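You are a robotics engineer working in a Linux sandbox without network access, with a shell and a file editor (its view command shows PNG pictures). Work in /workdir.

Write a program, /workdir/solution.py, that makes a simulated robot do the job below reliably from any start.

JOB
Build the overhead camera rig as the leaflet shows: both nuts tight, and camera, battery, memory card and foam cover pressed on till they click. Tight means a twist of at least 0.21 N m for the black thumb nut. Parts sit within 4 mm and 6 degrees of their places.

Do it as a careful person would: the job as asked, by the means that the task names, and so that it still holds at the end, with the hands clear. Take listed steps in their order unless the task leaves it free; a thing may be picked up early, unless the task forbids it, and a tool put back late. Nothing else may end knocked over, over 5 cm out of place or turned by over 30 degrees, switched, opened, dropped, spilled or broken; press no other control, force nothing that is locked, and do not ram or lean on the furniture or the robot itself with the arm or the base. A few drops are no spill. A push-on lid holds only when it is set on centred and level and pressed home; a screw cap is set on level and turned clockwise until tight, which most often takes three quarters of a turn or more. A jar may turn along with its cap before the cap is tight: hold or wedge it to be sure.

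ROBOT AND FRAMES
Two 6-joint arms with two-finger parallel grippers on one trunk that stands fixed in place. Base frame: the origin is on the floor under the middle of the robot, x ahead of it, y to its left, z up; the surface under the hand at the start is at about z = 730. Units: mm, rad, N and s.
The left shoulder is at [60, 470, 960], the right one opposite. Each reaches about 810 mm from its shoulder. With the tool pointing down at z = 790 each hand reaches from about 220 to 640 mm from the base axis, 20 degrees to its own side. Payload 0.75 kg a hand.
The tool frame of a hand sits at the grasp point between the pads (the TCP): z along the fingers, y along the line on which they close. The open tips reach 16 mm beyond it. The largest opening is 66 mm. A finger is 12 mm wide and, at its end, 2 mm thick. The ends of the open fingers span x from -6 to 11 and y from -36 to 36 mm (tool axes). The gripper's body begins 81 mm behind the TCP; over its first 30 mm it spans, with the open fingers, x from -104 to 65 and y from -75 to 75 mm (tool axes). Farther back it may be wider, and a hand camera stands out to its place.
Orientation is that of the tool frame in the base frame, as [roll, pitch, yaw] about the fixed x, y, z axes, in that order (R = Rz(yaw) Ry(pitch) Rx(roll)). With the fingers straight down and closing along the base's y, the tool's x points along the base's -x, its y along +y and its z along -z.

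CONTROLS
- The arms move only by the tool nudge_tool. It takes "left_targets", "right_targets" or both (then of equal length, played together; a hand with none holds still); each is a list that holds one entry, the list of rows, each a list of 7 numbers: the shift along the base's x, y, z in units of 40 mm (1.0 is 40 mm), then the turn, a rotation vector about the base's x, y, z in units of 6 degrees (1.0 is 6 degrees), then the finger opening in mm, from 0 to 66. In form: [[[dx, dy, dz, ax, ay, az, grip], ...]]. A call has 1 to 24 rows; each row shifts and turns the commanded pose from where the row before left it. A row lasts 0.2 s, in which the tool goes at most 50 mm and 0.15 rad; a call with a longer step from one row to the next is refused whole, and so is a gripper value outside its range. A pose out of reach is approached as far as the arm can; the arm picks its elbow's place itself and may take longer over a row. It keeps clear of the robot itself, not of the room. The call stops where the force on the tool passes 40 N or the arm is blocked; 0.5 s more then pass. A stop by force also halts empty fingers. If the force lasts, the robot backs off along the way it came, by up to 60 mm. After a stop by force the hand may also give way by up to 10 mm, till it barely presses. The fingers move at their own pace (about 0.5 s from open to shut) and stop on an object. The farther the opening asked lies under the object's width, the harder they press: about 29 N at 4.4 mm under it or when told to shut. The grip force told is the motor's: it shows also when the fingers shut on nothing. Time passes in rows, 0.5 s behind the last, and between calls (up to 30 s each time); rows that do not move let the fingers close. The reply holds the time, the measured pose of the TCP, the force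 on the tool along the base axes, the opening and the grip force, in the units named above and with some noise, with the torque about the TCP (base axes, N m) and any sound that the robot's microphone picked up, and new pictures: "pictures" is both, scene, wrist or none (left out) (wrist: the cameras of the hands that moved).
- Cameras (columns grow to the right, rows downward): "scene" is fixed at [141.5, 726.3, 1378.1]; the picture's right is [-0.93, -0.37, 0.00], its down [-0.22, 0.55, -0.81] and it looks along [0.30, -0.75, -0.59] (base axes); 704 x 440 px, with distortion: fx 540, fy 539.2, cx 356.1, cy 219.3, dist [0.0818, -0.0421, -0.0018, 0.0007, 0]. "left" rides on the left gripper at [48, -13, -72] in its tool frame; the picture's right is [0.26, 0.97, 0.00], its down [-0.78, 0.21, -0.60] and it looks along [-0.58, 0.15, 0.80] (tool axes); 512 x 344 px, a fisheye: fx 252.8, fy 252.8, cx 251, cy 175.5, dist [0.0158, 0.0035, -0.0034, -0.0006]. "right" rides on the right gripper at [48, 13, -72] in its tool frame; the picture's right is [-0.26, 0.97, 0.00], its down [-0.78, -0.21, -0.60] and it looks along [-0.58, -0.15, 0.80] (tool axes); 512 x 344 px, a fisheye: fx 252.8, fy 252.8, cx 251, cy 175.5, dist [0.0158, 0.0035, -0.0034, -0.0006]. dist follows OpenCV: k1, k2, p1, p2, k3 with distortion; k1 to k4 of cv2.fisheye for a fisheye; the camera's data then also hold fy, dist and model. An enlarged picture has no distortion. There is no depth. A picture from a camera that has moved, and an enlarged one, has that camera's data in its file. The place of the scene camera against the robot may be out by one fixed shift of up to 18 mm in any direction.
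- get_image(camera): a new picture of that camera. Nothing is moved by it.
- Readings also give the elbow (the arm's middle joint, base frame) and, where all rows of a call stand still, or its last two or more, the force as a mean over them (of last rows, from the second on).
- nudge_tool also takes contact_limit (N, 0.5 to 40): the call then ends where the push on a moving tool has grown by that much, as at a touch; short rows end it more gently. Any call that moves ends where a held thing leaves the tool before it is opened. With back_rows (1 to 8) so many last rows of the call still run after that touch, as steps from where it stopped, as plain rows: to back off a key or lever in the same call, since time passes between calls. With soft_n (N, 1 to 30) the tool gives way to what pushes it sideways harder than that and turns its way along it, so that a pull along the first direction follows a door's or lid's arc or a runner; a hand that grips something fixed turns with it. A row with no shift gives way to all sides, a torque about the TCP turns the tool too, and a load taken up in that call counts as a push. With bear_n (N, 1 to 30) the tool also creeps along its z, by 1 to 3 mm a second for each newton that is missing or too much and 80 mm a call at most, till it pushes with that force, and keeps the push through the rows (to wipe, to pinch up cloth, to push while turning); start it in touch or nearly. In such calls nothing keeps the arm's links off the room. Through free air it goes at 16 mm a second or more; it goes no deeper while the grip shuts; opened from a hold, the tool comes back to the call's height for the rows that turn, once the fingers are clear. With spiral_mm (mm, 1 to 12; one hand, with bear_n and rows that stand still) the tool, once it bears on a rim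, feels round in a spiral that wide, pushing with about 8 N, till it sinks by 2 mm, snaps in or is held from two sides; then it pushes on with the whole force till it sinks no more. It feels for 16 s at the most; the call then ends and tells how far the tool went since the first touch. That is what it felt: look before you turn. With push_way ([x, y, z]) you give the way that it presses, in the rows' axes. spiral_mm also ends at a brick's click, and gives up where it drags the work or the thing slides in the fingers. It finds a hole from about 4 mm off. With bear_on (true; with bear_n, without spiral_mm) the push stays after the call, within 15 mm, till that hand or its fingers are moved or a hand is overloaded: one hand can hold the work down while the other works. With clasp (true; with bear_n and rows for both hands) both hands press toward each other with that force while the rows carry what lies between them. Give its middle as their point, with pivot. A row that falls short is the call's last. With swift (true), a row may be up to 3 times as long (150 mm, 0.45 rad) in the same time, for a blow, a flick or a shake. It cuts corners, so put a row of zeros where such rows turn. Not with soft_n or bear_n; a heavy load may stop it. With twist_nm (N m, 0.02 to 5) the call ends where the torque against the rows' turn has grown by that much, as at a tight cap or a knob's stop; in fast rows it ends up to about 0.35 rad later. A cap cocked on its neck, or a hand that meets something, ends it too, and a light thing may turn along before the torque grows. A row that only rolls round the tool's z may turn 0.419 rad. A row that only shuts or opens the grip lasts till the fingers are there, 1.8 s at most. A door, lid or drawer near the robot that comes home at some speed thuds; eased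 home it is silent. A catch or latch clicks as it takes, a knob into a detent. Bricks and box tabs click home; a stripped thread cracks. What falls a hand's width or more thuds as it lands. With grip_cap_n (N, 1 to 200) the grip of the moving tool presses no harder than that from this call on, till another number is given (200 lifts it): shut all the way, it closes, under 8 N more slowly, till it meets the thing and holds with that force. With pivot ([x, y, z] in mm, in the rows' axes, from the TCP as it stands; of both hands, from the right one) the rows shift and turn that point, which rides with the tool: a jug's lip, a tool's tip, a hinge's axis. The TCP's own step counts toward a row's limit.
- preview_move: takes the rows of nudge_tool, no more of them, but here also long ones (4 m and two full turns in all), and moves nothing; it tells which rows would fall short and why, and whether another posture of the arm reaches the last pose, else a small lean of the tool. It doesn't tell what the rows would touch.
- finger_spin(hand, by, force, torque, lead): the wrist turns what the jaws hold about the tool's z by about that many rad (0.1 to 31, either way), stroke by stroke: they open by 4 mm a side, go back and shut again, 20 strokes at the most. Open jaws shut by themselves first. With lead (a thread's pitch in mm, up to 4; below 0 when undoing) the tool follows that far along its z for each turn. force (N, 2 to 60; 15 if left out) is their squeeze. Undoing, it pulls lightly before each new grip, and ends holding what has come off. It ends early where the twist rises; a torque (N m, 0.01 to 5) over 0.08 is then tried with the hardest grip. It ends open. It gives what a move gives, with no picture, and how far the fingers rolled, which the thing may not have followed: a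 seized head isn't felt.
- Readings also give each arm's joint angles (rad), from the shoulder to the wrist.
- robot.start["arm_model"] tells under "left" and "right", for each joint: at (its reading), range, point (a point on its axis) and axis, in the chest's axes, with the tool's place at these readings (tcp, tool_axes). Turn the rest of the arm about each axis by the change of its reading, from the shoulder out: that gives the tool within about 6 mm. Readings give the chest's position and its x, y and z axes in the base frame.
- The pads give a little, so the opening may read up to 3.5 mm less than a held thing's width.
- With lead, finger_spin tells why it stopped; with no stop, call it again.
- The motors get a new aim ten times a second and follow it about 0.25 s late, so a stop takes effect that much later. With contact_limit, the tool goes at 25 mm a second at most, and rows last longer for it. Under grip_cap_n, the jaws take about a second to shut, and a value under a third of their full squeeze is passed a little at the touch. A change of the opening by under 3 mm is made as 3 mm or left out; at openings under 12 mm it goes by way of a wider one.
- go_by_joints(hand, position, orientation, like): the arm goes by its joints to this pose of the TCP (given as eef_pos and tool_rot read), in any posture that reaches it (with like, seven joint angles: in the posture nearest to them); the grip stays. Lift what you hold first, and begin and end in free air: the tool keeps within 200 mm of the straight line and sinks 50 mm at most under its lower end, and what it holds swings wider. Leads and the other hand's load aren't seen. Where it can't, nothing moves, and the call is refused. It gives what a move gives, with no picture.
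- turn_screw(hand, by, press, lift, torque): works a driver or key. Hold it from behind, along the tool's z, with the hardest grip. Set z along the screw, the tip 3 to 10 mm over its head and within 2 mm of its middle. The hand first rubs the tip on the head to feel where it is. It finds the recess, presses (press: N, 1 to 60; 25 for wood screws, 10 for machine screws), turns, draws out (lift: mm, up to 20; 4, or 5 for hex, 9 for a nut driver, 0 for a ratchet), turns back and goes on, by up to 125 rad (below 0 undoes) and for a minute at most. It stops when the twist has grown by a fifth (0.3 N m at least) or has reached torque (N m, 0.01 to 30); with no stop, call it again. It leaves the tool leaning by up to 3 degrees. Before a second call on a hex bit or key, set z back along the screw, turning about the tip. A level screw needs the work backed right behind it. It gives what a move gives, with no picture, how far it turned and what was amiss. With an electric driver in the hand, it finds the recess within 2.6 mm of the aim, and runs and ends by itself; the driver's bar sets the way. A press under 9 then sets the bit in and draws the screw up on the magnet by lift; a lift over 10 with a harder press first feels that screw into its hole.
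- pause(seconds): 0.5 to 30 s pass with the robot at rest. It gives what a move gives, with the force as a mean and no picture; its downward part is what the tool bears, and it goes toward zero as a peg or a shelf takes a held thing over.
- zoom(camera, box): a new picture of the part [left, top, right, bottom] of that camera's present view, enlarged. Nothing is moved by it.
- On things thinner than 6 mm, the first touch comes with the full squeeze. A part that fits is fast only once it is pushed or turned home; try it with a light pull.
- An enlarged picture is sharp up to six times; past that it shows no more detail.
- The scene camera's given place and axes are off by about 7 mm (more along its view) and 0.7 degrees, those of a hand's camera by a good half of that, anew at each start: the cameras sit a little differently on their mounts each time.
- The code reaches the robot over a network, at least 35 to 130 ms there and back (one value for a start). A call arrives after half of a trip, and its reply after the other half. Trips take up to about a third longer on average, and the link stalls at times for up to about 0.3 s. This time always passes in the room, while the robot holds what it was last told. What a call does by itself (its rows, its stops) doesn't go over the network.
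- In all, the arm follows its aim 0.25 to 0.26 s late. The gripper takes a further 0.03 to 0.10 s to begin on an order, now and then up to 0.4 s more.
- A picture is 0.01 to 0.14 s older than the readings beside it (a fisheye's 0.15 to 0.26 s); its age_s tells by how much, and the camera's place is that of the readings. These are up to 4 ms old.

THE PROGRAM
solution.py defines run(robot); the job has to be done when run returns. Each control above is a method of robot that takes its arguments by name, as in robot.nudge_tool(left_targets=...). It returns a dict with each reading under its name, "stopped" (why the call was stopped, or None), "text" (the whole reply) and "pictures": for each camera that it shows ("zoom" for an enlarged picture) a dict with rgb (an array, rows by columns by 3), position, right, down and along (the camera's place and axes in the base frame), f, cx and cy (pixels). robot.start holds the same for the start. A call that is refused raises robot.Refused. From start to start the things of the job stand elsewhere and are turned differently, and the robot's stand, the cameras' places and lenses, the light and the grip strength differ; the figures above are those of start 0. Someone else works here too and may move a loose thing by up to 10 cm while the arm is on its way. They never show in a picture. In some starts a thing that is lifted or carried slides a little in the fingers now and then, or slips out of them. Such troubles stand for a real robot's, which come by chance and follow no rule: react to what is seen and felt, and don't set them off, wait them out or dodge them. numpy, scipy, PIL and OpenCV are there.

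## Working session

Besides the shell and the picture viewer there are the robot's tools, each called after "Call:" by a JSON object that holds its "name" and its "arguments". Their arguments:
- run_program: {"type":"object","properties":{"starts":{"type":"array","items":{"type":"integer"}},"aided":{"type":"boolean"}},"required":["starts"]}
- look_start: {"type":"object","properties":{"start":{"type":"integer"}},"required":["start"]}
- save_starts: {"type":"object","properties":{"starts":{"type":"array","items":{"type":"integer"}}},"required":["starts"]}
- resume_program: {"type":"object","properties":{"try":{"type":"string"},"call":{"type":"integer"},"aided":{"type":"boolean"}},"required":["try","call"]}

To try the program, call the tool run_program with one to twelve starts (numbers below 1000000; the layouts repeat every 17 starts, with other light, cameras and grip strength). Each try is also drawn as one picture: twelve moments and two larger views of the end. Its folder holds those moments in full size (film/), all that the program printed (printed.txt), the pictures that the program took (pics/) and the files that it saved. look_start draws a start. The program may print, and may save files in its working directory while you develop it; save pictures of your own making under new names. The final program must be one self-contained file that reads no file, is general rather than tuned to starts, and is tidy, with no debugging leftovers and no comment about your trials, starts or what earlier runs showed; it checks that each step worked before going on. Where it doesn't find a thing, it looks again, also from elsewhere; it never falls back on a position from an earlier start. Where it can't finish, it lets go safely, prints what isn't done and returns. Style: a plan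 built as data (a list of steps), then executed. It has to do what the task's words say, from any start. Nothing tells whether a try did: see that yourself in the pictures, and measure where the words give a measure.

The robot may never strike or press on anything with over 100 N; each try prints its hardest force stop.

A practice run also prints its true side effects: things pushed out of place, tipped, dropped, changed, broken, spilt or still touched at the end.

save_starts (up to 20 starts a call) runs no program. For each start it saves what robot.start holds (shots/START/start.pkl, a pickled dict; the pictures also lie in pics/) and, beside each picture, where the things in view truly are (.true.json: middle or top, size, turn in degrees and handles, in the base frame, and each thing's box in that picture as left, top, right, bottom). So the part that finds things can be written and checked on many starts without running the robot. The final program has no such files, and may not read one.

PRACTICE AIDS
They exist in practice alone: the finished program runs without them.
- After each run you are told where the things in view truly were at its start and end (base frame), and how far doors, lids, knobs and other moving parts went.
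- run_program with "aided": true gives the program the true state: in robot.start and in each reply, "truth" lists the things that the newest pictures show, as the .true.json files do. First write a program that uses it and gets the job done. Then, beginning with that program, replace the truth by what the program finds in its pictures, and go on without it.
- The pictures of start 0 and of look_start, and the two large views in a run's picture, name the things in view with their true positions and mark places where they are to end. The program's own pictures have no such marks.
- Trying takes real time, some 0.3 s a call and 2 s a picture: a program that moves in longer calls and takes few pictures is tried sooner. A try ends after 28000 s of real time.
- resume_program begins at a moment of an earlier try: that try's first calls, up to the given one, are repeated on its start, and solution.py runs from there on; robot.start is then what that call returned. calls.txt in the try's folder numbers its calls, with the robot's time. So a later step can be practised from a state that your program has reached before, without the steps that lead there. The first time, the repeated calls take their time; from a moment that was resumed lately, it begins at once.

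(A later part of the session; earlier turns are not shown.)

```bash
cd /workdir && cat src/k_plan.py
```

```text
# ---------------------------------------------------------------- choosing how to grip

FINGER_ROOM, GRIP_ERROR = 8.0, 3.0
REGRASP = 2.5

# A hand that holds a thing by a grasp, and comes in from so far back. T is the thing's pose, turned to suit the grasp;
# q holds the postures at the stations, and before is the same hold where the thing was earlier.
Hold = namedtuple('Hold', 'cost hand grasp width back T q before', defaults=[None] * 7)
NO_HOLD = Hold(np.inf)


def cheapest(holds):
    return min(holds, key=lambda hold: hold.cost, default=NO_HOLD)


def opening_for(width):
    return min(width + 2 * FINGER_ROOM, WIDEST)


def lift_for(thing):
    return 25.0 if thing.parent is None else thing.lift


def stations(tools, rise, back):
    """The tool's poses on the way up from a grasp, and last the one from which it comes in or to which it backs off."""
    heights = np.linspace(0, rise, int(rise / 30) + 2)
    return np.stack([shift(z=h) @ tools for h in heights] + [tools @ shift(z=-back / 2), tools @ shift(z=-back)], -3)


class Planner(Finder):
    """Chooses grasps that serve both where a thing lies and where it goes, with a regrasp between if need be."""

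    def grasps(self, hand, thing):
        """The holds, not yet placed anywhere, that leave the thing itself clear of the gripper."""
        kind = thing.kind
        holds = []
        for width in np.unique(kind.widths):
            k = np.flatnonzero(kind.widths == width)
            tool = np.concatenate([finger_blocks(width + 4), hand.body])
            room = np.min([clearance(spread_blocks(kind.grasps[k] @ shift(z=-back), tool), kind.blocks) for back in (0, 20, 40)], 0)
            k = k[room > 1]
            holds += [Hold(cost + 0.8 * hand.hides(kind, inv(grasp), width), hand, grasp, width, back)
                      for cost, grasp, back in zip(kind.costs[k], kind.grasps[k], kind.standoff(kind.grasps[k], width))]
        return holds

    def reach(self, hand, tools, rise, back):
        """The postures along the stations of each tool pose, for either bend of the wrist, and their strain."""
        qs = hand.angles(stations(tools, rise, back)).swapaxes(-2, -3)
        cost = strain(qs)
        cost = 0.5 * (cost.max(-1) + cost[..., 0])
        cost[np.abs(qs - qs[..., :1, :]).max((-1, -2)) > 1.3] = np.inf
        lowest = (tools[..., 2, :3] @ hand.body.reshape(-1, 3).T).min(-1) + tools[..., 2, 3]
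        cost[lowest < TABLE_Z + 4] = np.inf
        return cost, qs

    def placed(self, holds, thing, T, rise, without=()):
        """Those of one hand's holds that work with the thing at the pose T, each at its best posture."""
        if not holds:
            return []
        hand, poses = holds[0].hand, T @ thing.kind.alike
        cost, qs = self.reach(hand, poses @ np.array([hold.grasp for hold in holds])[:, None], rise,
                              np.array([hold.back for hold in holds])[:, None])
        cost, qs = cost.reshape(len(holds), -1), qs.reshape(len(holds), -1, *qs.shape[-2:])
        widths, fixed = np.array([hold.width for hold in holds]), self.obstacles((thing, *without))
        best, choice = np.full(len(holds), np.inf), np.zeros(len(holds), int)
        for trial in np.argsort(cost, 1).T[:20]:
            pending = np.flatnonzero(cost[np.arange(len(holds)), trial] < best - 0.1)
            for width in np.unique(widths[pending]):
                k = pending[widths[pending] == width]
                blocks = hand.blocks_at(qs[k, trial[k]], opening_for(width))
                room = np.minimum(clearance(blocks[:, :8], fixed), clearance(blocks[:, 8:], fixed) / 2 - 1)
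                room = room.reshape(len(k), -1).min(1)
                total = np.where(room > 1, cost[k, trial[k]] + 3 / np.maximum(room, 1) - 3 / 14, np.inf)
                choice[k] = np.where(total < best[k], trial[k], choice[k])
                best[k] = np.minimum(best[k], total)
        return [hold._replace(cost=hold.cost + best[i], T=poses[choice[i] // 2], q=qs[i, choice[i]], before=hold)
                for i, hold in enumerate(holds) if np.isfinite(best[i])]

    def swing(self, hold, thing):
        """The turns about its upright axis, in degrees, between which the hand can go with the thing."""
        hand, angles = hold.hand, np.arange(-90, 91, 6)
        qs = hand.angles(hold.T @ turn('z', angles) @ hold.grasp)[:, int(hold.q[0][4] < 0)]
        blocks, fixed = hand.blocks_at(qs, opening_for(hold.width)), self.obstacles([thing])
        free = (strain(qs) < 4) & (clearance(blocks[:, :8], fixed) > 1) & (clearance(blocks[:, 8:], fixed) > 10)
        free[1:] &= np.abs(np.diff(qs, axis=0)).max(1) < 0.3
        return (max(angles[~free & (angles > 0)].min(initial=96) - 6, 0), min(angles[~free & (angles < 0)].max(initial=-96) + 6, 0))

    def turning_hold(self, thing, seat, rise):
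        """The best hold for screwing the thing down to its seat: one with long strokes, and as nearly from above as may be."""
        holds = [hold for hand in self.hands for hold in self.placed(self.grasps(hand, thing), thing, seat, rise)]
        return cheapest(hold._replace(cost=hold.cost + (120 / (np.ptp(self.swing(hold, thing)) + 1)) ** 2 + 2 * hold.grasp[2, 2])
                        for hold in holds)

    def hopes(self, holds, thing, poses):
        """For each pose of the thing a lower bound of the cost of any of one hand's holds there."""
        if not holds:
            return np.full(len(poses), np.inf)
        alike = thing.kind.alike[::max(len(thing.kind.alike) // 8, 1)]
        tools = poses[:, None, None] @ alike[:, None] @ np.array([hold.grasp for hold in holds])
        return (strain(holds[0].hand.angles(tools)).min(-1) + [hold.cost for hold in holds]).min((1, 2))

    def spots(self, thing):
        """Upright poses on free parts of the board and of the foot's plate."""
        kind = thing.kind
        radius = norm(kind.size[:2]) / 2
        on_board = [self.board.T @ shift(x, y) for x in np.arange(-165 + radius, 150, 24) for y in np.arange(-324, 325, 36)]
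        on_foot = [self.foot.T @ shift(x, y, 10) for x in (radius - 54, 0) for y in (-70, -35, 0, 35, 70)]
        places = np.array(on_board + on_foot)
        pad = np.array([block(2 * radius + 10, 2 * radius + 10, 3, 60)])
        places = places[clearance(spread_blocks(places, pad), self.obstacles([thing])) > 0]
        yaws = turn('z', np.arange(0, 360 / len(kind.alike), 30))
        return (places[:, None] @ yaws @ shift(*-kind.shape.centre[:2])).reshape(-1, 4, 4)

    def meetings(self, thing):
        """Upright poses in the air over the board, where one hand may pass the thing to the other."""
        x = self.board.T[0, 3]
        places = np.array([shift(x + dx, y, z) for dx in (-110, -50) for y in (-70, 0, 70) for z in (820, 900, 1000)])
        yaws = turn('z', np.arange(0, 360 / len(thing.kind.alike), 22.5))
        poses = (places[:, None] @ yaws).reshape(-1, 4, 4)
        return poses[clearance(spread_blocks(poses, thing.kind.blocks), self.obstacles([thing])) > 25]

    def pairs(self, gives, takes):
        """The cheapest pair of holds by which two hands can have the thing at once."""
        def blocks(hold):
            return hold.hand.blocks_at(hold.q[[0, -2, -1]], opening_for(hold.width))

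        best = (NO_HOLD, NO_HOLD)
        if not gives or not takes:
            return best
        costs, bodies = np.array([take.cost for take in takes]), np.array([blocks(take) for take in takes])
        tools = np.array([take.T @ take.grasp for take in takes])
        for give in sorted(gives, key=lambda hold: hold.cost):
            tool = give.T @ give.grasp
            k = np.flatnonzero((give.cost + costs + 0.6 < best[0].cost + best[1].cost)
                               & ((norm(tools[:, :3, 3] - tool[:3, 3], 1) > 24) | (np.abs(tools[:, :3, 1] @ tool[:3, 1]) < 0.3)))
            room, body = np.full(len(k), FAR), blocks(give)
            for mine, theirs in ((0, 0), (0, 1), (1, 0), (0, 2), (2, 0)):
                room = np.minimum(room, clearance(bodies[k, theirs], body[mine]))
                k, room = k[room > 3], room[room > 3]
            total = costs[k] + 15 / room
            if len(k) and give.cost + total.min() < best[0].cost + best[1].cost:
                best = (give, takes[k[total.argmin()]]._replace(cost=total.min()))
        return best

    def regrasp(self, thing, firsts, lasts, bound, penalty):
        """The cheapest way, under the bound, from one of the first holds to one of the last:
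        the hold that leaves the thing, the one that takes it again, and whether they meet in the air."""
        firsts, lasts = ({hand: sorted((h for h in holds if h.hand is hand), key=lambda hold: hold.cost)[:90]
                          for hand in self.hands} for holds in (firsts, lasts))
        best = (NO_HOLD, NO_HOLD, False)
        for in_air in (False, True) if thing.kind.stands else (True,):
            poses = self.meetings(thing) if in_air else self.spots(thing)
            extra = penalty + (2.0 if in_air and thing.kind.stands else 0.0)
            hope = {(i, hand): self.hopes(holds[hand], thing, poses) for i, holds in enumerate((firsts, lasts)) for hand in self.hands}
            ways = [(hope[0, a][k] + hope[1, b][k] + extra, poses[k], a, b) for k in range(len(poses))
                    for a in self.hands for b in self.hands if a is not b or not in_air]
            ways.sort(key=lambda way: way[0] + 0.6 * self.chance.random())
            fruitful = 0
            for least, T, a, b in ways[:40 if in_air else 250]:
                if least < bound - 0.1 and fruitful < 6:
                    takes = self.placed(lasts[b], thing, T, 25)
                    gives = self.placed(firsts[a], thing, T, 25) if takes else []
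                    give, take = self.pairs(gives, takes) if in_air else (cheapest(gives), cheapest(takes))
                    fruitful += give.cost + take.cost < 5
                    if give.cost + take.cost + extra < bound:
                        bound, best = give.cost + take.cost + extra, (give, take, in_air)
        return bound, best

    def plan(self, thing, seat, rise, penalty):
        """The cost of bringing the thing to the seat, and the next thing to do for it: 'pick', 'insert' or
        'set down' with a hold, or 'pass' with two. A hold that is already taken may be a little too deep."""
        holder = thing.parent if thing.parent in self.hands else None
        grasps = {hand: self.grasps(hand, thing) for hand in self.hands}
        if holder:
            firsts = [holder.hold._replace(cost=0.0, grasp=inv(thing.local))]
        else:
            firsts = [hold for hand in self.hands for hold in self.placed(grasps[hand], thing, thing.T, lift_for(thing))]
        spare = GRIP_ERROR if holder else 0
        direct = cheapest(hold for hand in self.hands for hold in self.placed(
            [first for first in firsts if first.hand is hand], thing, shift(z=spare) @ seat, rise - spare))
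        cost, give = direct.cost, NO_HOLD
        if cost > penalty + 1:
            lasts = [hold for hand in self.hands for hold in self.placed(grasps[hand], thing, seat, rise)]
            cost, (give, take, in_air) = self.regrasp(thing, firsts, lasts, cost, penalty)
        if np.isinf(cost):
            return cost, None, ()
        if not holder:
            return cost, 'pick', [(direct if give is NO_HOLD else give).before]
        if give is NO_HOLD:
            return cost, 'insert', [direct]
        return (cost, 'pass', [give, take]) if in_air else (cost, 'set down', [give])
```

```bash
cd /workdir && cat src/m_skill.py src/y_steps.py src/z_run.py
```

```text
# ---------------------------------------------------------------- taking and leaving things

# How a thing may have moved in the fingers: a slide downward in mm and a swivel in degrees.
SLIPS = [(mm, 0) for mm in range(0, 46, 2)] + [(0, s * degrees) for degrees in range(6, 70, 6) for s in SIDES]


def around(point, size):
    return point + block(2 * size, 2 * size, -size, size)


class Handler(Planner):
    """Picks things up, passes them from hand to hand and sets them down."""

    def lose(self, thing):
        thing.put(None, thing.T, 30, 20)
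        thing.known = False

    def face(self, hand, thing):
        """Bring the hand's camera to see the thing from the side; False if there is no place to do so."""
        q = self.viewpoint(hand, thing.centre, 130 + thing.kind.size.max(), lambda cameras: 3 * np.abs(cameras[:, 2, 2] + 0.45),
                           (thing, thing.parent))
        if q is not None:
            self.travel(hand, q)
        return q is not None

    def inspect(self, hand, thing, twins=False):
        """Look at a loose thing close by, and tell it from its look-alike poses if asked; if it is not there, it is lost."""
        for _ in range(2):
            picture = self.snap(hand, thing.blocks.reshape(-1, 3))
            if twins and thing.parent is None:
                self.tell_apart(hand, picture, thing)
            if self.sight(hand, picture, thing) is not False:
                return
            thing.doubt(4, 4, about=thing.centre)
        carried_off = (thing.built or thing.support is not thing) and self.relocate(thing.support)
        if not (carried_off or thing.built or thing.parent in self.hands):
            self.lose(thing)
        raise Trouble('the %s is not where it was' % thing.name)

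    def square_up(self, hand, local, mm, degrees):
        """What the fingers grip is square and centred between them, but may slide and swivel there by about so much."""
        tool, across = inv(local), hand.hold.grasp[:3, 1]
        tool = pose(tool[:3, 3] - across * (across @ (tool[:3, 3] - hand.hold.grasp[:3, 3])),
                    rotation(np.cross(tool[:3, 1], across)) @ tool[:3, :3])
        hand.holds.put(hand, hand.T @ inv(tool), (mm, 0.35, mm), (0.5, degrees, 0.5), hand.T, hand.T[:3, 3])

    def fit_in_fingers(self, hand, eye, picture, *place):
        """Fit the held thing near a place in the fingers, given as to square_up: the evidence for it, the fit and that place."""
        self.square_up(hand, *place)
        fit = self.match(eye, picture, hand.holds)
        return picture.evidence(fit) if fit and fit.score > 0.35 else 0.0, fit, place

    def likely_slips(self, hand, eye, picture, local):
        """The few places in the fingers, after a slip from the given one, at which the held thing fits the picture best."""
        thing, view, down = hand.holds, inv(eye.camera.T) @ hand.T, unit(-hand.T[2, :3] * (1, 0, 1))
        places = [shift(*mm * down) @ turn('y', degrees) @ local for mm, degrees in SLIPS
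                  if mm < 0.6 * thing.kind.size.max() and not thing.kind.give]
        fits = [(picture.evidence(fit), place) for place in places for fit in picture.slide(thing.shape, view @ place, 12, 1)]
        return [local] + [place for _, place in sorted(fits, key=lambda entry: -entry[0])[:3]]

    def sight_in_fingers(self, hand, eye):
        """Find, with one hand's camera, how the thing sits in the fingers; False if it does not show."""
        before = centre = hand.holds.local
        picture = self.snap(eye, hand.holds.blocks.reshape(-1, 3), 20)
        best = self.fit_in_fingers(hand, eye, picture, before, 1.2, 2.5)
        while True:
            slipped = max((self.fit_in_fingers(hand, eye, picture, place, 3, 5)
                           for place in self.likely_slips(hand, eye, picture, centre)), key=lambda entry: entry[0])
            if slipped[0] <= 1.1 * best[0] + 15:
                break
            best, centre = slipped, inv(hand.T) @ eye.camera.T @ slipped[1].T
        self.square_up(hand, *best[2])
        if best[0] > 0:
            self.accept(eye, hand.holds, best[1])
        return best[0] > 0

    def check_hold(self, hand, eye=None):
        """Make sure that the thing is still in the fingers, and find how it sits there; True if it has barely moved.
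        The eye of the other hand looks too, if it is at hand."""
        thing, before = hand.holds, hand.holds.local
        if not hand.gripping:
            raise Trouble('the %s has slipped out' % thing.name)
        self.square_up(hand, before, 1.5, 3)
        seen = [self.sight_in_fingers(hand, looker) for looker in (None if hand.blind else hand, eye) if looker]
        if seen and not any(seen):
            raise Trouble('the %s does not show in the fingers' % thing.name)
        return norm(gap(inv(before), inv(thing.local)) * (1, 1, 1, 40, 40, 40)) < 5

    def home_in(self, hand, goal, mm):
        """Go to a pose, and make up for what the arm falls short of it; gives how far off it still is."""
        for _ in range(3):
            self.glide({hand: goal}, 9)
            off = norm(gap(hand.T, goal)[:3])
            if not mm < off < 7:
                break
        return off

    def approach(self, hold, thing):
        """Bring the open fingers round the thing, by sight."""
        hand, planned = hold.hand, hold.T @ hold.grasp
        grasp = inv(thing.T) @ planned
        hand.hold, hand.grip = hold._replace(grasp=grasp, before=None), opening_for(hold.width)
        self.travel(hand, hold.q[-1], hold.q)
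        self.inspect(hand, thing, twins=True)
        if norm(gap(planned, thing.T @ grasp) * (1, 1, 1, 50, 50, 50)) > 9:
            raise Trouble('the %s lies otherwise than it seemed to' % thing.name)
        self.home_in(hand, thing.T @ grasp @ shift(z=4 - hold.back), 2.5)
        self.inspect(hand, thing)
        hand.way_out = [thing.T @ grasp @ shift(z=-hold.back)]
        if self.home_in(hand, thing.T @ grasp, 1.6) > 3:
            thing.doubt(3, 4, about=thing.centre)
            raise Trouble('the fingers do not get round the %s' % thing.name)

    def shut(self, hand, thing):
        width = hand.hold.width
        with contextlib.suppress(Stopped):
            self.set_grip(hand, width - thing.kind.give - 8, 4)
        if not hand.gripping or not width - 2 * thing.kind.give - 7 < hand.opening < width + 3:
            hand.grip = opening_for(width)
            thing.doubt(3, 4, about=thing.centre)
            raise Trouble('the fingers did not shut on the %s' % thing.name)

    def take_over(self, hand, thing):
        kind, hold = thing.kind, hand.hold
        hand.holds, hand.blind = thing, hand.hides(kind, inv(hold.grasp), hold.width)
        if kind.give:
            thing.shape = kind.shape.squeezed(hold.grasp[:3, 1], hand.opening / hold.width)
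        self.square_up(hand, inv(hand.T) @ thing.T, 1.2, 2.5)

    def pick(self, thing, hold):
        hand, rise = hold.hand, lift_for(thing)
        self.approach(hold, thing)
        self.shut(hand, thing)
        if thing.parent is not None:
            thing.parent.doubt((1.5, 1.5, 0), (0, 0, 1))
        self.take_over(hand, thing)
        hand.way_out = [shift(z=rise) @ hand.T]
        self.back_out(hand, 8)
        self.check_hold(hand)

    def back_out(self, hand, pace=12.0):
        """Leave a tight place by the way that was noted on going in."""
        while hand.way_out:
            self.glide({hand: hand.way_out.pop(0)}, pace)

    def release(self, hand):
        hand.holds = None
        self.set_grip(hand, opening_for(hand.hold.width), 3)
        hand.way_out = [hand.T @ shift(z=-hand.hold.back)]
        self.back_out(hand)

    def confirm_hold(self, hand, eye=None):
        if not self.check_hold(hand, eye):
            raise Trouble('the %s has moved in the fingers' % hand.holds.name)

    def bring(self, hold, station):
        self.travel(hold.hand, hold.q[station], hold.q)
        self.confirm_hold(hold.hand)

    def hand_over(self, thing, give, take):
        self.bring(give, 0)
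        T = thing.T @ inv(give.T) @ take.T
        take = take._replace(T=T, q=[nearest(take.hand.angles(T @ take.grasp @ shift(z=-take.back)), take.q[-1])])
        self.approach(take, thing)
        self.shut(take.hand, thing)
        take.hand.way_out = []
        self.take_over(take.hand, thing)
        self.release(give.hand)
        self.check_hold(take.hand)

    def set_down(self, thing, hold):
        hand = hold.hand
        self.bring(hold, -3)
        goal = hold.T @ inv(thing.local)
        hand.way_out = [shift(z=25) @ goal]
        self.glide({hand: shift(z=6) @ goal})
        self.glide({hand: shift(z=-1.5) @ goal}, 4, free=False)
        thing.put(None, shift(z=hold.T[2, 3] - thing.T[2, 3]) @ upright(thing.T), (1.5, 1.5, 0.4), (0.3, 0.3, 2))
        self.release(hand)
        self.inspect(hand, thing)

    def lay_aside(self, hand):
        """Put down what the hand holds on a free part of the board, however it sits in the fingers."""
        thing, hold = hand.holds, hand.hold._replace(cost=0.0, grasp=inv(hand.holds.local))
        ways = (turn('z', np.arange(0, 360, 30))[:, None] @ turn('y', np.arange(-60, 61, 7.5)) @ DOWN @ thing.local).reshape(-1, 4, 4)
        corners = spread_blocks(ways, thing.kind.blocks).reshape(len(ways), -1, 3)
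        ways = shift(*-corners.mean(1).T[:2], 2 - corners[..., 2].min(1)) @ ways
        rests = np.array(thing.kind.rests[not thing.kind.stands:])[:, None] @ thing.kind.alike
        askew = 1 - (ways[:, 2, :3] @ rests[..., 2, :3].reshape(-1, 3).T).max(1)
        places = np.array([self.board.T @ shift(x, y) for x in range(-120, 121, 40) for y in range(-320, 321, 40)])
        poses = (places[:, None] @ ways).reshape(-1, 4, 4)
        cost = strain(hand.angles(poses @ hold.grasp)).min(1) + np.tile(100 * askew, len(places))
        poses = poses[np.argsort(cost)[:3000]]
        poses = poses[clearance(spread_blocks(shift(z=9) @ poses, thing.kind.blocks), self.obstacles()) > 9]
        for T in poses[:200]:
            for hold_there in self.placed([hold], thing, T, 25):
                self.travel(hand, hold_there.q[-3], hold_there.q)
                self.glide({hand: hold_there.T @ hold.grasp}, 5, free=False)
                self.lose(thing)
                return self.release(hand)
        raise Trouble('there is no room to lay the %s aside' % thing.name)

    def empty_hands(self):
        for hand in self.hands:
            if hand.holds:
                self.lay_aside(hand)

    def withdraw(self):
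        self.empty_hands()
        for hand in self.hands:
            hand.grip = WIDEST
            self.park(hand)

    def recover(self):
        """After a trouble: note what has left the fingers, get the hands into free air and look at what they hold."""
        for hand in self.hands:
            if hand.holds and not hand.gripping:
                self.lose(hand.holds)
                hand.holds, hand.way_out = None, hand.way_out or [hand.T]
            if not hand.holds and hand.way_out:
                self.set_grip(hand, opening_for(hand.hold.width), 3)
            self.back_out(hand)
            if hand.holds:
                with contextlib.suppress(Trouble):
                    self.check_hold(hand)


# ---------------------------------------------------------------- the plan

# A part, what it goes on and where it sits there, how far it slides in, how far off the axis it still finds its way,
# how it is made fast, how far above its seat it may stop sliding, and how far above its seat it is let go.
Step = namedtuple('Step', 'name kind bases place depth leeway finish catch short', defaults=('rest', 4.0, 0.0))

BOTH = (('left', 1), ('right', -1))
PLAN = [
    *[Step(side + ' post', POST, ['foot'], shift(0, s * POST_Y, 10), 45, 2) for side, s in BOTH],
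    *[Step(side + ' sleeve', SLEEVE, [side + ' post'], shift(z=45), 169, 3, short=4) for side, s in BOTH],
    *[Step(side + ' light panel', PANEL, [side + ' post'], shift(z=81) @ turn('z', -90 * s), 133, 3, short=4) for side, s in BOTH],
    *[Step(side + ' diffuser', DIFFUSER, [side + ' light panel'], shift(40.3, 0, 3), 47, 1.6, short=12) for side, s in BOTH],
    Step('bridge', BRIDGE, ['left post', 'right post'], SAME, 24, 3),
    *[step for side, s in BOTH for step in (
        Step(side + ' nut', NUT, [side + ' post'], shift(z=POST_LENGTH + 8 + THREAD), 16 - THREAD, 2),
        Step('tightening of the %s nut' % side, NUT, [side + ' post'], shift(z=POST_LENGTH + 8), 16, 2, 'screw'))],
    Step('lens', LENS, ['bridge'], shift(z=-38), 50, 2, short=7),
    Step('camera', CAMERA, ['lens'], shift(z=55), 8, 1.6, 'click', 5.5),
    Step('memory card', CARD, ['camera'], shift(0, CARD_Y, 26), 16, 1, 'click', 11),
    Step('battery', BATTERY, ['camera'], shift(0, BATTERY_Y, 21), 21, 1, 'click', 17),
    Step('microphone', MIC, ['bridge'], shift(0, MIC_Y, 8), 18, 2),
    Step('foam cover', FOAM, ['microphone'], shift(z=50.5), 25.5, 2, 'click', 18),
]


ATTEMPTS = 9


def carry_out(rig, action, *arguments):
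    """Do one step. After a trouble try it again from a fresh look, and after several with a fresh grip too."""
    for attempt in range(ATTEMPTS):
        try:
            rig.recover()
            if attempt % 4 == 0 and attempt:
                rig.empty_hands()
            return action(*arguments)
        except (Trouble, rig.robot.Refused) as trouble:
            print('trouble:', trouble)
    raise Lost('the trouble does not end')


def run(robot):
    rig = Fitter(robot)
    try:
        carry_out(rig, rig.survey)
        carry_out(rig, rig.draw_foot)
        for step in PLAN:
            carry_out(rig, rig.tighten if step.finish == 'screw' else rig.mount, step)
        print('The rig is built.')
    except Lost as reason:
        print('Stopped: %s. Not done: %s.' % (reason, ', '.join(step.name for step in PLAN if step.name not in rig.built)))
    with contextlib.suppress(Lost):
        carry_out(rig, rig.withdraw)
```

```bash
cd /workdir && cat src/n_fit.py
```

```text
# ---------------------------------------------------------------- putting parts in

HOVER, SEATED = 12.0, 4.5
BEST_PLACE = (495, -45)
THREAD, PITCH, TEST_STROKE = 7.0, 1.25, 30
# Twists in N m: one at which a nut may have come down, and the 0.21 that is asked for with the arm's friction on top.
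SNUG, TIGHT = 0.16, 0.29


def footing(bases):
    """The frame in which a part's place is given: its base, or the line from one post's top to the other's."""
    if len(bases) == 1:
        return bases[0].T
    left, right = (carry(base.T, (0, 0, POST_LENGTH)) for base in bases)
    return pose((left + right) / 2) @ turn('z', np.degrees(np.arctan2(right[0] - left[0], left[1] - right[1])))


class Seat:
    """Where a held part is to go: a pose on its bases, reached along their upright axis."""

    def __init__(self, step, bases, thing, hold):
        self.step, self.bases, self.thing, self.hand = step, bases, thing, hold.hand
        self.local = pose(step.place[:3, 3], (inv(footing(bases)) @ hold.T)[:3, :3])
        self.drift = np.zeros(2)
        self.ends = np.array([(0, s * POST_Y, 0) for s in SIDES] if len(bases) > 1 else [(0, 0, 0)], float)

    def pose(self, height=0.0):
        return footing(self.bases) @ shift(z=height) @ self.local

    def tool(self, height):
        return shift(*self.drift) @ self.pose(height) @ inv(self.thing.local)

    @property
    def height(self):
        return (inv(self.pose()) @ self.thing.T)[2, 3]

    @property
    def mouths(self):
        """Where the part first meets its bases."""
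        return carry(self.pose(self.step.depth), self.ends)

    def error(self):
        """How far the part's ends are off their axes, and how far it is turned, in degrees."""
        off = inv(self.pose()) @ self.thing.T
        return (norm((carry(off, self.ends) - self.ends)[:, :2], 1).max(),
                lean_of(off) if self.thing.kind.round else np.degrees(norm(rotvec(off))))


class Fitter(Handler):
    """Lines parts up by sight and slides them home by feel."""

    def __init__(self, robot):
        super().__init__(robot)
        self.built, self.last = {}, None

    def bases(self, step):
        return [self.built[name] for name in step.bases]

    def post_watch(self, seat, hold):
        """Bring the free hand's camera to see the mouth from across the holding hand's view."""
        hand, eye = seat.hand, self.other(seat.hand)
        mouth = min(seat.mouths, key=lambda point: norm(point - eye.shoulder))
        view = unit((mouth - hand.camera.T[:3, 3]) * (1, 1, 0))
        path = hand.blocks_at(hold.q, WIDEST).reshape(-1, 8, 3)
        q = self.viewpoint(eye, mouth + (0, 0, 4), 170, lambda cameras: 1.5 * np.abs(cameras[:, :3, 2] @ view)
                           + 2 * np.abs(cameras[:, 2, 2] + 0.35), (seat.thing, *seat.bases), path)
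        if q is None:
            return self.park(eye)
        eye.grip = WIDEST
        self.travel(eye, q)
        return eye

    def watch(self, seat, eye):
        """Sight the part and its bases from both hands."""
        things, seen = [seat.thing, *seat.bases], []
        for hand, mouth in itertools.product(filter(None, (seat.hand, eye)), seat.mouths):
            near = [t for t in self.things if t.built and t not in things and norm(t.centre - mouth) < 130]
            points = np.r_[around(mouth, 32), around(seat.hand.T[:3, 3], 22)]
            seen.append(self.look(hand, things + near, points))
        for thing, results in zip(things, zip(*seen)):
            if False in results and True not in results:
                thing.doubt(1.5, 1.5)
                if thing.built:
                    self.foot.doubt((4, 4, 0), (0, 0, 1.5))
                    self.relocate(self.foot)
                raise Trouble('the %s is not as it was thought to be' % thing.name)

    def line_up(self, seat, eye):
        """Hold the part square over the mouth, a little above it."""
        step, seat.drift = seat.step, np.zeros(2)
        for k, height in enumerate((7, 5, 3.5, 3, 3, 3)):
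            self.glide({seat.hand: seat.tool(step.depth + height)}, 6)
            if k < 2:
                self.watch(seat, eye)
            mm, degrees = seat.error()
            if k > 0 and mm < 0.5 * step.leeway and degrees < 1:
                return

    def lowest(self, seat):
        """How low the part can be brought before the fingers, once open, would touch something."""
        hand, heights = seat.hand, np.arange(seat.step.short + GRIP_ERROR, -3.1, -1)
        tools = np.array([seat.tool(height) for height in heights])
        room = clearance(spread_blocks(tools, finger_blocks(opening_for(hand.hold.width))), self.obstacles())
        return heights[np.minimum.accumulate(room) > 0.5].min(initial=heights[0])

    def wiggle(self, seat):
        """Bear lightly on the part where it sticks and move it round in a spiral; True if it sinks."""
        hand, stuck = seat.hand, seat.height
        push = np.array([0, 0, -3.5]), seat.pose(stuck)[:3, 3]
        turns = np.arange(7) * 2 * np.pi / 7
        for radius in (1.5, 2.7, 4):
            self.lead(hand, hand.q, [shift(radius * np.cos(a), radius * np.sin(a)) @ seat.tool(stuck) for a in turns]
                      + [seat.tool(stuck)], push=push)
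            if seat.height < stuck - 2:
                return True
        return False

    def slide_in(self, seat):
        """Lower the part, by small steps at the mouth, and wiggle it where it sticks; True if it gets far enough."""
        hand, step = seat.hand, seat.step
        q, height, snags = hand.q, seat.height, 0
        low = self.lowest(seat)
        enough = max(low, 0) + step.catch
        while height > low and (step.finish == 'rest' or seat.height > enough):
            height = max(height - (3.5 if height > step.depth - 10 else 20), low)
            q = self.lead(hand, q, [seat.tool(height)])
            if seat.height < step.depth - 8:
                seat.drift = 0.6 * (seat.thing.T - seat.pose(seat.height))[:2, 3]
            if seat.height > enough and (seat.height > height + 4 or height == low):
                snags += 1
                if snags > 3 or not self.wiggle(seat):
                    return False
                q, height = hand.q, seat.height
        return seat.height < enough

    def press_home(self, seat):
        """Push straight down, ever harder, till the part clicks."""
        hand, trim, calm = seat.hand, np.zeros(3), seat.hand.force * (1, 1, 0)
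        direction = unit(np.r_[0.005 * (seat.bases[0].T[:2, 3] - seat.pose()[:2, 3]), -1])
        try:
            for newtons in range(6, 32, 3):
                if self.clicked:
                    break
                q = hand.line(seat.tool(seat.height), 99)[-1]
                self.play({hand: [hand.command(q, (newtons * direction + trim, seat.thing.centre))]}, 3)
                trim += 0.4 * (newtons * direction + hand.force - 0.5 * calm) * (1, 1, 0.5)
        except Stopped:
            pass
        hand.way = np.zeros(6)
        self.play({hand: [hand.command(hand.q, (3 * direction, seat.thing.centre))]}, 1)
        return self.clicked

    def stroke(self, seat, hold, height, angles, degrees, wait, **limits):
        """Move the hand round the nut between two angles, by so many degrees a row, after some rows for the fingers."""
        angles = np.r_[angles[:1] * wait, np.linspace(*angles, int(np.ptp(angles) / degrees) + 2)[1:]]
        self.lead(seat.hand, seat.hand.q, seat.pose(height) @ turn('z', angles) @ hold.grasp, 40, **limits)

    def twist(self, seat, hold, height, start, end, testing):
        """Grip the nut and turn it; gives the angle reached and the twist borne, SNUG if the stroke went astray."""
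        hand, axis = seat.hand, seat.pose(height)
        hand.grip = hold.width - 8
        try:
            self.stroke(seat, hold, height - 1.5, [start, end], 4 if testing else 8, 3, twist_nm=1.0 if testing else SNUG)
        except Stopped:
            return yaw_of(inv(axis) @ hand.T @ inv(hold.grasp)), SNUG
        if not hand.gripping:
            raise Trouble('the fingers did not shut on the %s' % seat.thing.name)
        astray = norm((hand.T @ inv(hold.grasp) - axis)[:2, 3]) > 6
        return end, max(hand.moment[2] + np.cross((hand.T - axis)[:3, 3], hand.force)[2] / 1000, SNUG * astray)

    def tighten(self, step):
        """Screw a nut down by long strokes, then by short ones till it is seen to be down and has twice running been tight."""
        bases = self.bases(step)
        nut = next(thing for thing in self.things if thing.kind is step.kind and thing.parent is bases[0])
        hold = self.turning_hold(nut, footing(bases) @ step.place, THREAD)
        if hold is NO_HOLD:
            raise Trouble('no way is seen to turn the %s' % nut.name)
        hand, seat, (first, last) = hold.hand, Seat(step, bases, nut, hold), self.swing(hold, nut)
        self.park(self.other(hand))
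        self.approach(hold._replace(T=seat.pose(seat.height)), nut)
        hand.way_out.insert(0, hand.T)
        height, start, testing, tight = np.clip(seat.height, 0, THREAD), 0, False, 0
        for count in range(10 + int(10 * 360 / max(first - last, 20))):
            end = max(start - TEST_STROKE, last) if testing else last
            height = max(height - 0.9 * PITCH * (start - end) / 360, 0)
            end, borne = self.twist(seat, hold, height, start, end, testing)
            testing, tight = borne >= SNUG, tight + 1 if testing and borne > TIGHT else 0
            start, hand.grip = min(first, TEST_STROKE / 2) if testing else first, hold.width + 12
            if testing:
                self.set_grip(hand, hand.grip)
            self.stroke(seat, hold, height, [end, start], 8, 1)
            hand.learn(hand.q - 2 * STILL * hand.way)
            nut.put(bases[0], seat.pose(height), (0.3, 0.3, 1.5), 0.5)
            if count % 6 == 0 or tight > 1:
                self.watch(seat, None)
                if tight > 1 and seat.height < 3:
                    nut.put(bases[0], seat.pose(), 0.4, 0.5)
                    self.unsettle(bases)
                    self.built[step.name] = nut
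                    return self.back_out(hand)
                height = np.clip((height + seat.height) / 2, 0, THREAD)
        raise Trouble('the %s does not get tight' % nut.name)

    def seen_height(self, thing, base, place, lookers):
        """How high above its place on the base the thing is seen; None if it does not show there."""
        pictures = [(hand, self.snap(hand, carry(place, thing.kind.shape.corners), 20)) for hand in lookers]
        worth = {}
        for height in (0, 8, 16, 24):
            thing.put(base, shift(z=height) @ place, (0.8, 0.8, 2.5), thing.kind.rock)
            fits = filter(None, (self.match(hand, picture, thing) for hand, picture in pictures))
            worth[height] = np.mean([fit.score for fit in fits] or [0]) - 0.1 * (height > 0)
        thing.put(base, shift(z=max(worth, key=worth.get)) @ place, (0.8, 0.8, 2.5), thing.kind.rock)
        seen = []
        for hand, picture in pictures:
            self.sight(hand, picture, base)
            seen.append(self.sight(hand, picture, thing))
        return (inv(base.T) @ thing.T)[2, 3] - (inv(base.T) @ place)[2, 3] if any(seen) else None

    def check_seat(self, step, thing, place, lookers):
        """Make sure by sight that the part that was let go sits in its place, and note it as built."""
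        base = self.bases(step)[0]
        height = self.seen_height(thing, base, base.T @ place, lookers)
        for hand in self.hands:
            if (height is None or height > SEATED) and step.finish == 'rest' and self.face(hand, thing):
                height = self.seen_height(thing, base, base.T @ place, [hand])
        if step.finish == 'rest' and height is None:
            self.lose(thing)
            raise Trouble('the %s does not show in its place' % step.name)
        if step.finish == 'rest' and height > SEATED:
            thing.lift = max(step.depth - height, 0) + HOVER
            raise Trouble('the %s sticks %.0f mm above its place' % (step.name, height))
        thing.put(base, base.T @ place, (0.8, 0.8, 0.4), thing.kind.rock)
        thing.name, thing.built, self.built[step.name] = step.name, True, thing

    def insert(self, step, thing, hold):
        hand = hold.hand
        seat = Seat(step, self.bases(step), thing, hold)
        self.travel(hand, hold.q[-3], hold.q)
        eye = self.post_watch(seat, hold)
        for _ in range(5):
            self.confirm_hold(hand, eye)
            self.watch(seat, eye)
            self.line_up(seat, eye)
            hand.way_out, self.clicked = [seat.tool(step.depth + HOVER)], False
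            done = self.slide_in(seat) and (self.press_home(seat) if step.finish == 'click' else self.look(hand, [thing]) != [False])
            self.unsettle(seat.bases)
            if done:
                break
            self.back_out(hand)
        else:
            raise Trouble('the %s does not go in' % thing.name)
        thing.put(seat.bases[0], footing(seat.bases) @ step.place, (0.6, 0.6, 4), 1.5)
        place = thing.local
        self.release(hand)
        self.unsettle(seat.bases)
        self.check_seat(step, thing, place, list(filter(None, (hand, eye))))

    def unsettle(self, bases):
        """A touch may have shifted the bases in their own seats, and the foot on the board."""
        self.foot.doubt((1, 1, 0), (0, 0, 0.4))
        for base in bases:
            while base is not self.foot:
                base.doubt((0.3, 0.3, 0), (0.5, 0.5, 0.8))
                base = base.parent

    def mount(self, step):
        """Bring a part of the step's kind to its place, regrasping it as often as it takes."""
        for moves in range(8):
            spare = [t for t in self.things if t.kind is step.kind and not t.built]
            held = [t for t in spare if t.parent in self.hands]
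            for thing in spare:
                self.find(thing)
            seat, rise = shift(z=step.short) @ footing(self.bases(step)) @ step.place, step.depth + HOVER - step.short
            best = (np.inf,)
            for thing in held or sorted(spare, key=lambda t: (t is not self.last, -t.centre[1])):
                plan = (*self.plan(thing, seat, rise, REGRASP + moves), thing)
                best = min(best, plan, key=lambda plan: plan[0])
                if best[0] < 9:
                    break
            if np.isinf(best[0]):
                raise Trouble('no way is seen to bring the %s to its place' % step.name)
            _, action, holds, self.last = best
            if action == 'insert':
                return self.insert(step, self.last, *holds)
            {'pick': self.pick, 'pass': self.hand_over, 'set down': self.set_down}[action](self.last, *holds)

    def draw_foot(self):
        """Draw the foot, by both its sockets, some way toward the place that the arms reach best."""
        foot = self.foot
        self.built['foot'], foot.built = foot, True
        shifts = np.array([shift(-r * np.cos(a), -r * np.sin(a)) for r in (20, 30, 40) for a in np.radians([0, 15, 30, 45])])
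        room = clearance(spread_blocks(shifts @ foot.T, FOOT.blocks + (0, 0, 2)), self.obstacles([foot, self.board]))
        gain = norm(foot.T[:2, 3] - BEST_PLACE) - norm((shifts @ foot.T)[:, :2, 3] - BEST_PLACE, 1) - 99 * (room < 8)
        if gain.max() < 15:
            return
        move, holds = shifts[gain.argmax()], []
        for hand in self.hands:
            own = [hold for hold in self.placed(self.grasps(hand, foot), foot, foot.T, 0)
                   if (inv(foot.T) @ hold.T @ hold.grasp)[1, 3] * hand.sign > 0]
            holds.append(cheapest(self.placed(own, foot, move @ foot.T, 0)).before)
        if None in holds:
            return
        for hold in holds:
            self.approach(hold, foot)
        for hold in holds:
            self.shut(hold.hand, foot)
        starts = [hand.T for hand in self.hands]
        self.glide({hand: shift(z=2) @ move @ hand.T for hand in self.hands}, 5, free=False)
        went = np.mean([hand.T[:2, 3] - T[:2, 3] for hand, T in zip(self.hands, starts)], 0)
        foot.local = shift(*went) @ foot.local
        foot.doubt((3, 3, 0), (0, 0, 1))
        for hand in self.hands:
            self.release(hand)
        for hand in self.hands:
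            self.look(hand, [foot])
```

```bash
cd /workdir && cat src/g_cell.py src/i_route.py
```

```text
# ---------------------------------------------------------------- moving

class Trouble(Exception):
    """Something did not go as planned; the step is to be tried again from a fresh look."""


class Stopped(Trouble):
    """The robot cut a move short."""


class Lost(Exception):
    """The job cannot go on."""


class Robot:
    """The two arms and the things on the table, and the calls that move the arms."""

    def __init__(self, robot):
        self.robot, self.belief = robot, Belief()
        self.hands = [Hand(self.belief, side, robot.start) for side in ('left', 'right')]
        self.left, self.right = self.hands
        self.things, self.clicked = [], False

    def other(self, hand):
        return self.right if hand is self.left else self.left

    def take(self, reply):
        for hand in self.hands:
            hand.read(reply)
        self.clicked |= 'snap' in reply['text'] or 'click' in reply['text']
        return reply

    def play(self, aims, hold=0, **limits):
        """Command the poses of each hand, one a row, and then keep still for some rows."""
        count = max(map(len, aims.values()))
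        tracks = {hand: [hand.aim, *poses] for hand, poses in aims.items()}
        tracks = {hand: track + track[-1:] * (count + 1 - len(track)) for hand, track in tracks.items()}
        rows = []
        for k in range(count):
            steps = np.array([gap(track[k], track[k + 1]) for track in tracks.values()])
            pieces = int(max(norm(steps[:, :3], 1).max() / 49, norm(steps[:, 3:], 1).max() / 0.148)) + 1
            rows += [steps / pieces] * pieces
        rows = np.array(rows + [np.zeros((len(aims), 6))] * hold)
        rows = np.round(rows / np.r_[[40] * 3, [np.radians(6)] * 3], 7)
        for first in range(0, len(rows), 24):
            reply = self.take(self.robot.nudge_tool(**limits, **{
                hand.side + '_targets': [[[*map(float, row), float(hand.grip)] for row in rows[first:first + 24, i]]]
                for i, hand in enumerate(aims)}))
            if reply['stopped']:
                for hand in aims:
                    self.go(hand, hand.q)
                raise Stopped(reply['stopped'])
        for hand, track in tracks.items():
            hand.aim = track[-1]

    def drive(self, hand, qs):
        """A long move through free air along joint readings: by rows, but by the joints where a posture is singular."""
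        awkward = [singular(a) or singular(b) for a, b in zip([hand.q, *qs], qs)]
        for by_joints, indices in itertools.groupby(range(len(qs)), awkward.__getitem__):
            part = [qs[k] for k in indices]
            if by_joints:
                for q in part[::-5][::-1]:
                    self.go(hand, q)
            else:
                if hand.adrift:
                    self.go(hand, hand.q)
                self.play({hand: hand.commands(part, hand.q)}, 1)
            if hand.adrift or norm(gap(hand.T, hand.frames(part[-1])[-1])[:3]) > 35 or np.abs(hand.q - part[-1]).max() > 0.3:
                hand.adrift = True
                raise Trouble('the %s arm did not get where it was sent' % hand.side)
        hand.learn(qs[max(len(qs) - 4, 0)])

    def go(self, hand, q):
        """Give the arm an absolute command to go by its joints to q, after which its commanded pose is known."""
        hand.way = np.zeros(6)
        aim, like = hand.command(q), np.insert(q * hand.senses, 2, 0)
        try:
            self.take(self.robot.go_by_joints(hand=hand.side, position=aim[:3, 3].tolist(), like=like.tolist(),
                                              orientation=Rotation.from_matrix(aim[:3, :3]).as_euler('xyz').tolist()))
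            hand.aim, hand.adrift = aim, False
        except self.robot.Refused:
            hand.aim, hand.adrift = hand.command(hand.q), True

    def glide(self, goals, pace=15.0, free=True):
        """Short straight moves to true tool poses."""
        before = {hand: hand.q for hand in goals}
        self.play({hand: hand.commands(hand.line(goal, pace), hand.q) for hand, goal in goals.items()})
        for hand in goals if free else ():
            hand.learn(before[hand])

    def lead(self, hand, start, goals, pace=8.0, push=None, **limits):
        """Command straight moves on from the posture start, whatever holds the hand back; gives the posture aimed at."""
        qs = []
        for goal in goals:
            qs += hand.line(goal, pace, qs[-1] if qs else start)
        self.play({hand: hand.commands(qs, start, push)}, **limits)
        return qs[-1]

    def set_grip(self, hand, opening, rows=2):
        hand.grip = float(np.clip(opening, 0, WIDEST))
        self.play({hand: []}, rows)


# ---------------------------------------------------------------- getting about

TABLE_Z, BOARD_Z = 730.0, 742.0
ROOM = np.array([span(-500, 1500, -1200, 1200, 600, TABLE_Z)]
                + [block(150, 150, 700, 900, 60, s * 470) for s in SIDES] + [span(-300, 175, -390, 390, 700, 852)])
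UNSEEN = np.array([span(230, 850, -620, 560, 700, 975)])
# In the board's frame: what stands round it (the leaflet, the cupboard and the cloth).
ROUND_BOARD = np.array([np.r_[rect(190, 440, -12, 345), rect(60, 440, 310, 410)], span(-260, 700, -900, -660, -12, 1200),
                        span(60, 300, 400, 640, -12, 45)])
TRAVEL_ROOM = (22.0, 11.0)


class Traveller(Watcher):
    """Finds ways round the things, and places to look from."""

    def __init__(self, robot):
        super().__init__(robot)
        self.board = self.add('board', BOARD)
        self.board.put(None, shift(490, 0, BOARD_Z), (80, 80, 1.5), (0.15, 0.15, 3))
        self.surveyed = False
        self.chance = np.random.default_rng(1)

    def obstacles(self, without=(), arm=None):
        """The blocks of the room and of the things not held, and those of one arm with its load."""
        blocks = [ROOM, carry(self.board.T, ROUND_BOARD) if self.surveyed else UNSEEN]
        blocks += [t.blocks for t in self.things
                   if t.known and t not in without and not any(t is hand.holds for hand in self.hands)]
        if arm is not None:
            blocks.append(arm.blocks_at(arm.q, arm.opening, arm.load if arm.holds not in without else NO_BLOCKS)[0])
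        return np.concatenate(blocks)

    def waypoint(self, hand, ends, tree):
        """A random posture to head for: one high over the table, or one that backs off from a posture of the tree."""
        chance = self.chance
        if chance.random() < 0.4:
            q = ends[0] + chance.random() * (ends[1] - ends[0]) + chance.normal((0, -0.5, 0.15, 0, 0, 0), 0.3)
        else:
            q = tree[chance.integers(len(tree))]
            T = hand.frames(q)[-1] @ shift(z=-chance.uniform(0, 80))
            inward = chance.uniform(-0.05, 0.25) * (hand.shoulder - T[:3, 3])
            q = nearest(hand.angles(moved(T, chance.normal(np.r_[inward + (0, 0, 40), 0, 0, 0], [40] * 3 + [0.2] * 3))), q)
        return np.clip(q, LOWEST, HIGHEST)

    def connect(self, hand, ends, advance):
        """Grow a tree of postures from each end till they meet; gives the chain from one end to the other."""
        trees, parents = [[q] for q in ends], [[None], [None]]

        def grow(side, target):
            k = int(np.argmin(apart(np.array(trees[side]), target)))
            q = advance(trees[side][k], target)
            if q is target or apart(q, trees[side][k]) > 5:
                trees[side].append(q)
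                parents[side].append(k)
                return q

        def branch(side):
            k = len(trees[side]) - 1
            while k is not None:
                yield trees[side][k]
                k = parents[side][k]

        for side in (0, 1) * 350:
            q = grow(side, self.waypoint(hand, ends, trees[side]))
            if q is not None and grow(1 - side, q) is q:
                return list(branch(0))[::-1] + list(branch(1))[1:]
        return None

    def shorten(self, chain, advance):
        """Cut the corners of a chain of postures where there is room."""
        for _ in range(25 if len(chain) > 2 else 0):
            i, j = sorted(self.chance.choice(len(chain) - 1, 2, replace=False))
            a, b = (chain[k] + self.chance.random() * (chain[k + 1] - chain[k]) for k in (i, j))
            if advance(a, b) is b:
                chain = chain[:i + 1] + [a, b] + chain[j + 1:]
        kept = [0]
        while kept[-1] < len(chain) - 1:
            k = kept[-1]
            kept.append(next((j for j in range(len(chain) - 1, k + 1, -1) if advance(chain[k], chain[j]) is chain[j]), k + 1))
        return [chain[k] for k in kept]

    def route(self, hand, goal):
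        """Joint readings, one a row, of a free way to the goal, the slower the tighter it is; None if none is found.
        A load stays over the table."""
        fixed, ends = self.obstacles(arm=self.other(hand)), np.array([hand.q, goal])
        opening = hand.opening if hand.holds else max(hand.opening, hand.grip)
        table_edge = self.board.T[0, 3] - BOARD.size[0] / 2

        def room(qs):
            inward = hand.frames(qs)[-1][:, 0, 3] - table_edge
            return np.minimum(clearance(hand.blocks_at(qs, opening, hand.load), fixed), inward if hand.holds else FAR)

        def advance(a, b):
            """How far the arm gets on the straight way from a to b."""
            qs = np.linspace(a, b, int(apart(a, b) / 15) + 2)
            for k in range(1, len(qs), 16):
                wanted = (at_ends + margin / 200 * apart(qs[k:k + 16, None], ends)).min(1)
                free = room(qs[k:k + 16]) >= np.minimum(wanted, margin)
                if not free.all():
                    return qs[k - 1 + np.argmin(free)]
            return b

        at_ends = np.minimum(0.7 * room(ends), room(ends) - 1)
        for margin in TRAVEL_ROOM:
            chain = [hand.q, goal] if advance(hand.q, goal) is goal else self.connect(hand, ends, advance)
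            if chain is not None:
                chain, pace = self.shorten(chain, advance), margin * (1.5 if hand.holds else 2)
                qs = [q for a, b in zip(chain, chain[1:]) for q in hand.sweep(a, b, pace)]
                return qs[:-1] + [0.3 * ([hand.q] + qs)[-2] + 0.7 * goal, goal]
        return None

    def travel(self, hand, goal, later=()):
        """Go to a posture, after the other arm has made way for it, and for the later ones, if it has to."""
        other = self.other(hand)
        crowded = clearance(hand.blocks_at([goal, *later], WIDEST, hand.load), other.blocks).min() < 22
        if crowded and not other.holds:
            self.park(other)
        path = self.route(hand, goal)
        if path is None and not other.holds:
            self.park(other)
            path = self.route(hand, goal)
        if path is None:
            raise Trouble('no free way for the %s arm' % hand.side)
        self.drive(hand, path)

    def park(self, hand):
        goal = hand.angles(shift(270, 400 * hand.sign, 1090) @ DOWN)[0]
        if apart(hand.q, goal) > 60:
            path = self.route(hand, goal)
            if path is None:
                raise Trouble('no free way to park the %s arm' % hand.side)
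            self.drive(hand, path)

    def viewpoint(self, hand, target, distance, wish, ignore=(), avoid=NO_BLOCKS):
        """A posture from which the hand's camera has a clear view of the target from about that distance.
        wish gives a cost for camera poses; the ignored things may be in the view's way."""
        around, down, roll, far = (a.ravel() for a in np.meshgrid(
            np.arange(-180, 180, 20), (8, 20, 35, 50, 65, 80), np.arange(-180, 180, 30), (0.85, 1, 1.25, 1.6, 2.1)))
        cameras = (pose(target) @ turn('z', around) @ turn('y', 90 + down) @ shift(z=-distance * far)
                   @ turn('z', roll) @ turn('x', -10))
        qs = hand.angles(cameras @ inv(hand.camera.local))
        cost = strain(qs) + apart(qs, hand.q) / 500 + (wish(cameras) + 3 * np.abs(np.log(far)))[:, None]
        order = np.argsort(cost, None)[:min(np.isfinite(cost).sum(), 900)]
        fixed = np.concatenate([self.obstacles(arm=self.other(hand) if self.other(hand).holds else None), avoid])
        screens = [t.blocks for t in self.things if t.known and t not in ignore and t.kind is not BOARD]
        screens = np.concatenate(screens + [self.other(hand).blocks if self.other(hand).holds else NO_BLOCKS])
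        probes = target + np.array([(0, 0, 0), (9, 0, 5), (-9, 0, 5), (0, 9, 5), (0, -9, 5)])
        for first in range(0, len(order), 30):
            chunk = order[first:first + 30]
            room = clearance(hand.blocks_at(qs.reshape(-1, 6)[chunk], WIDEST, hand.load), fixed)
            for k in chunk[room > 25]:
                seen_from = inv(cameras[k // 2])
                if not hidden(carry(seen_from, probes), carry(seen_from, screens)[:, BLOCK_FACES].reshape(-1, 3, 3)).any():
                    return qs.reshape(-1, 6)[k]
        return None


def facing(direction, weight=3.0):
    """A wish for cameras that look in this direction."""
    return lambda cameras: weight * norm(cameras[:, :3, 2] - unit(direction), 1)
```

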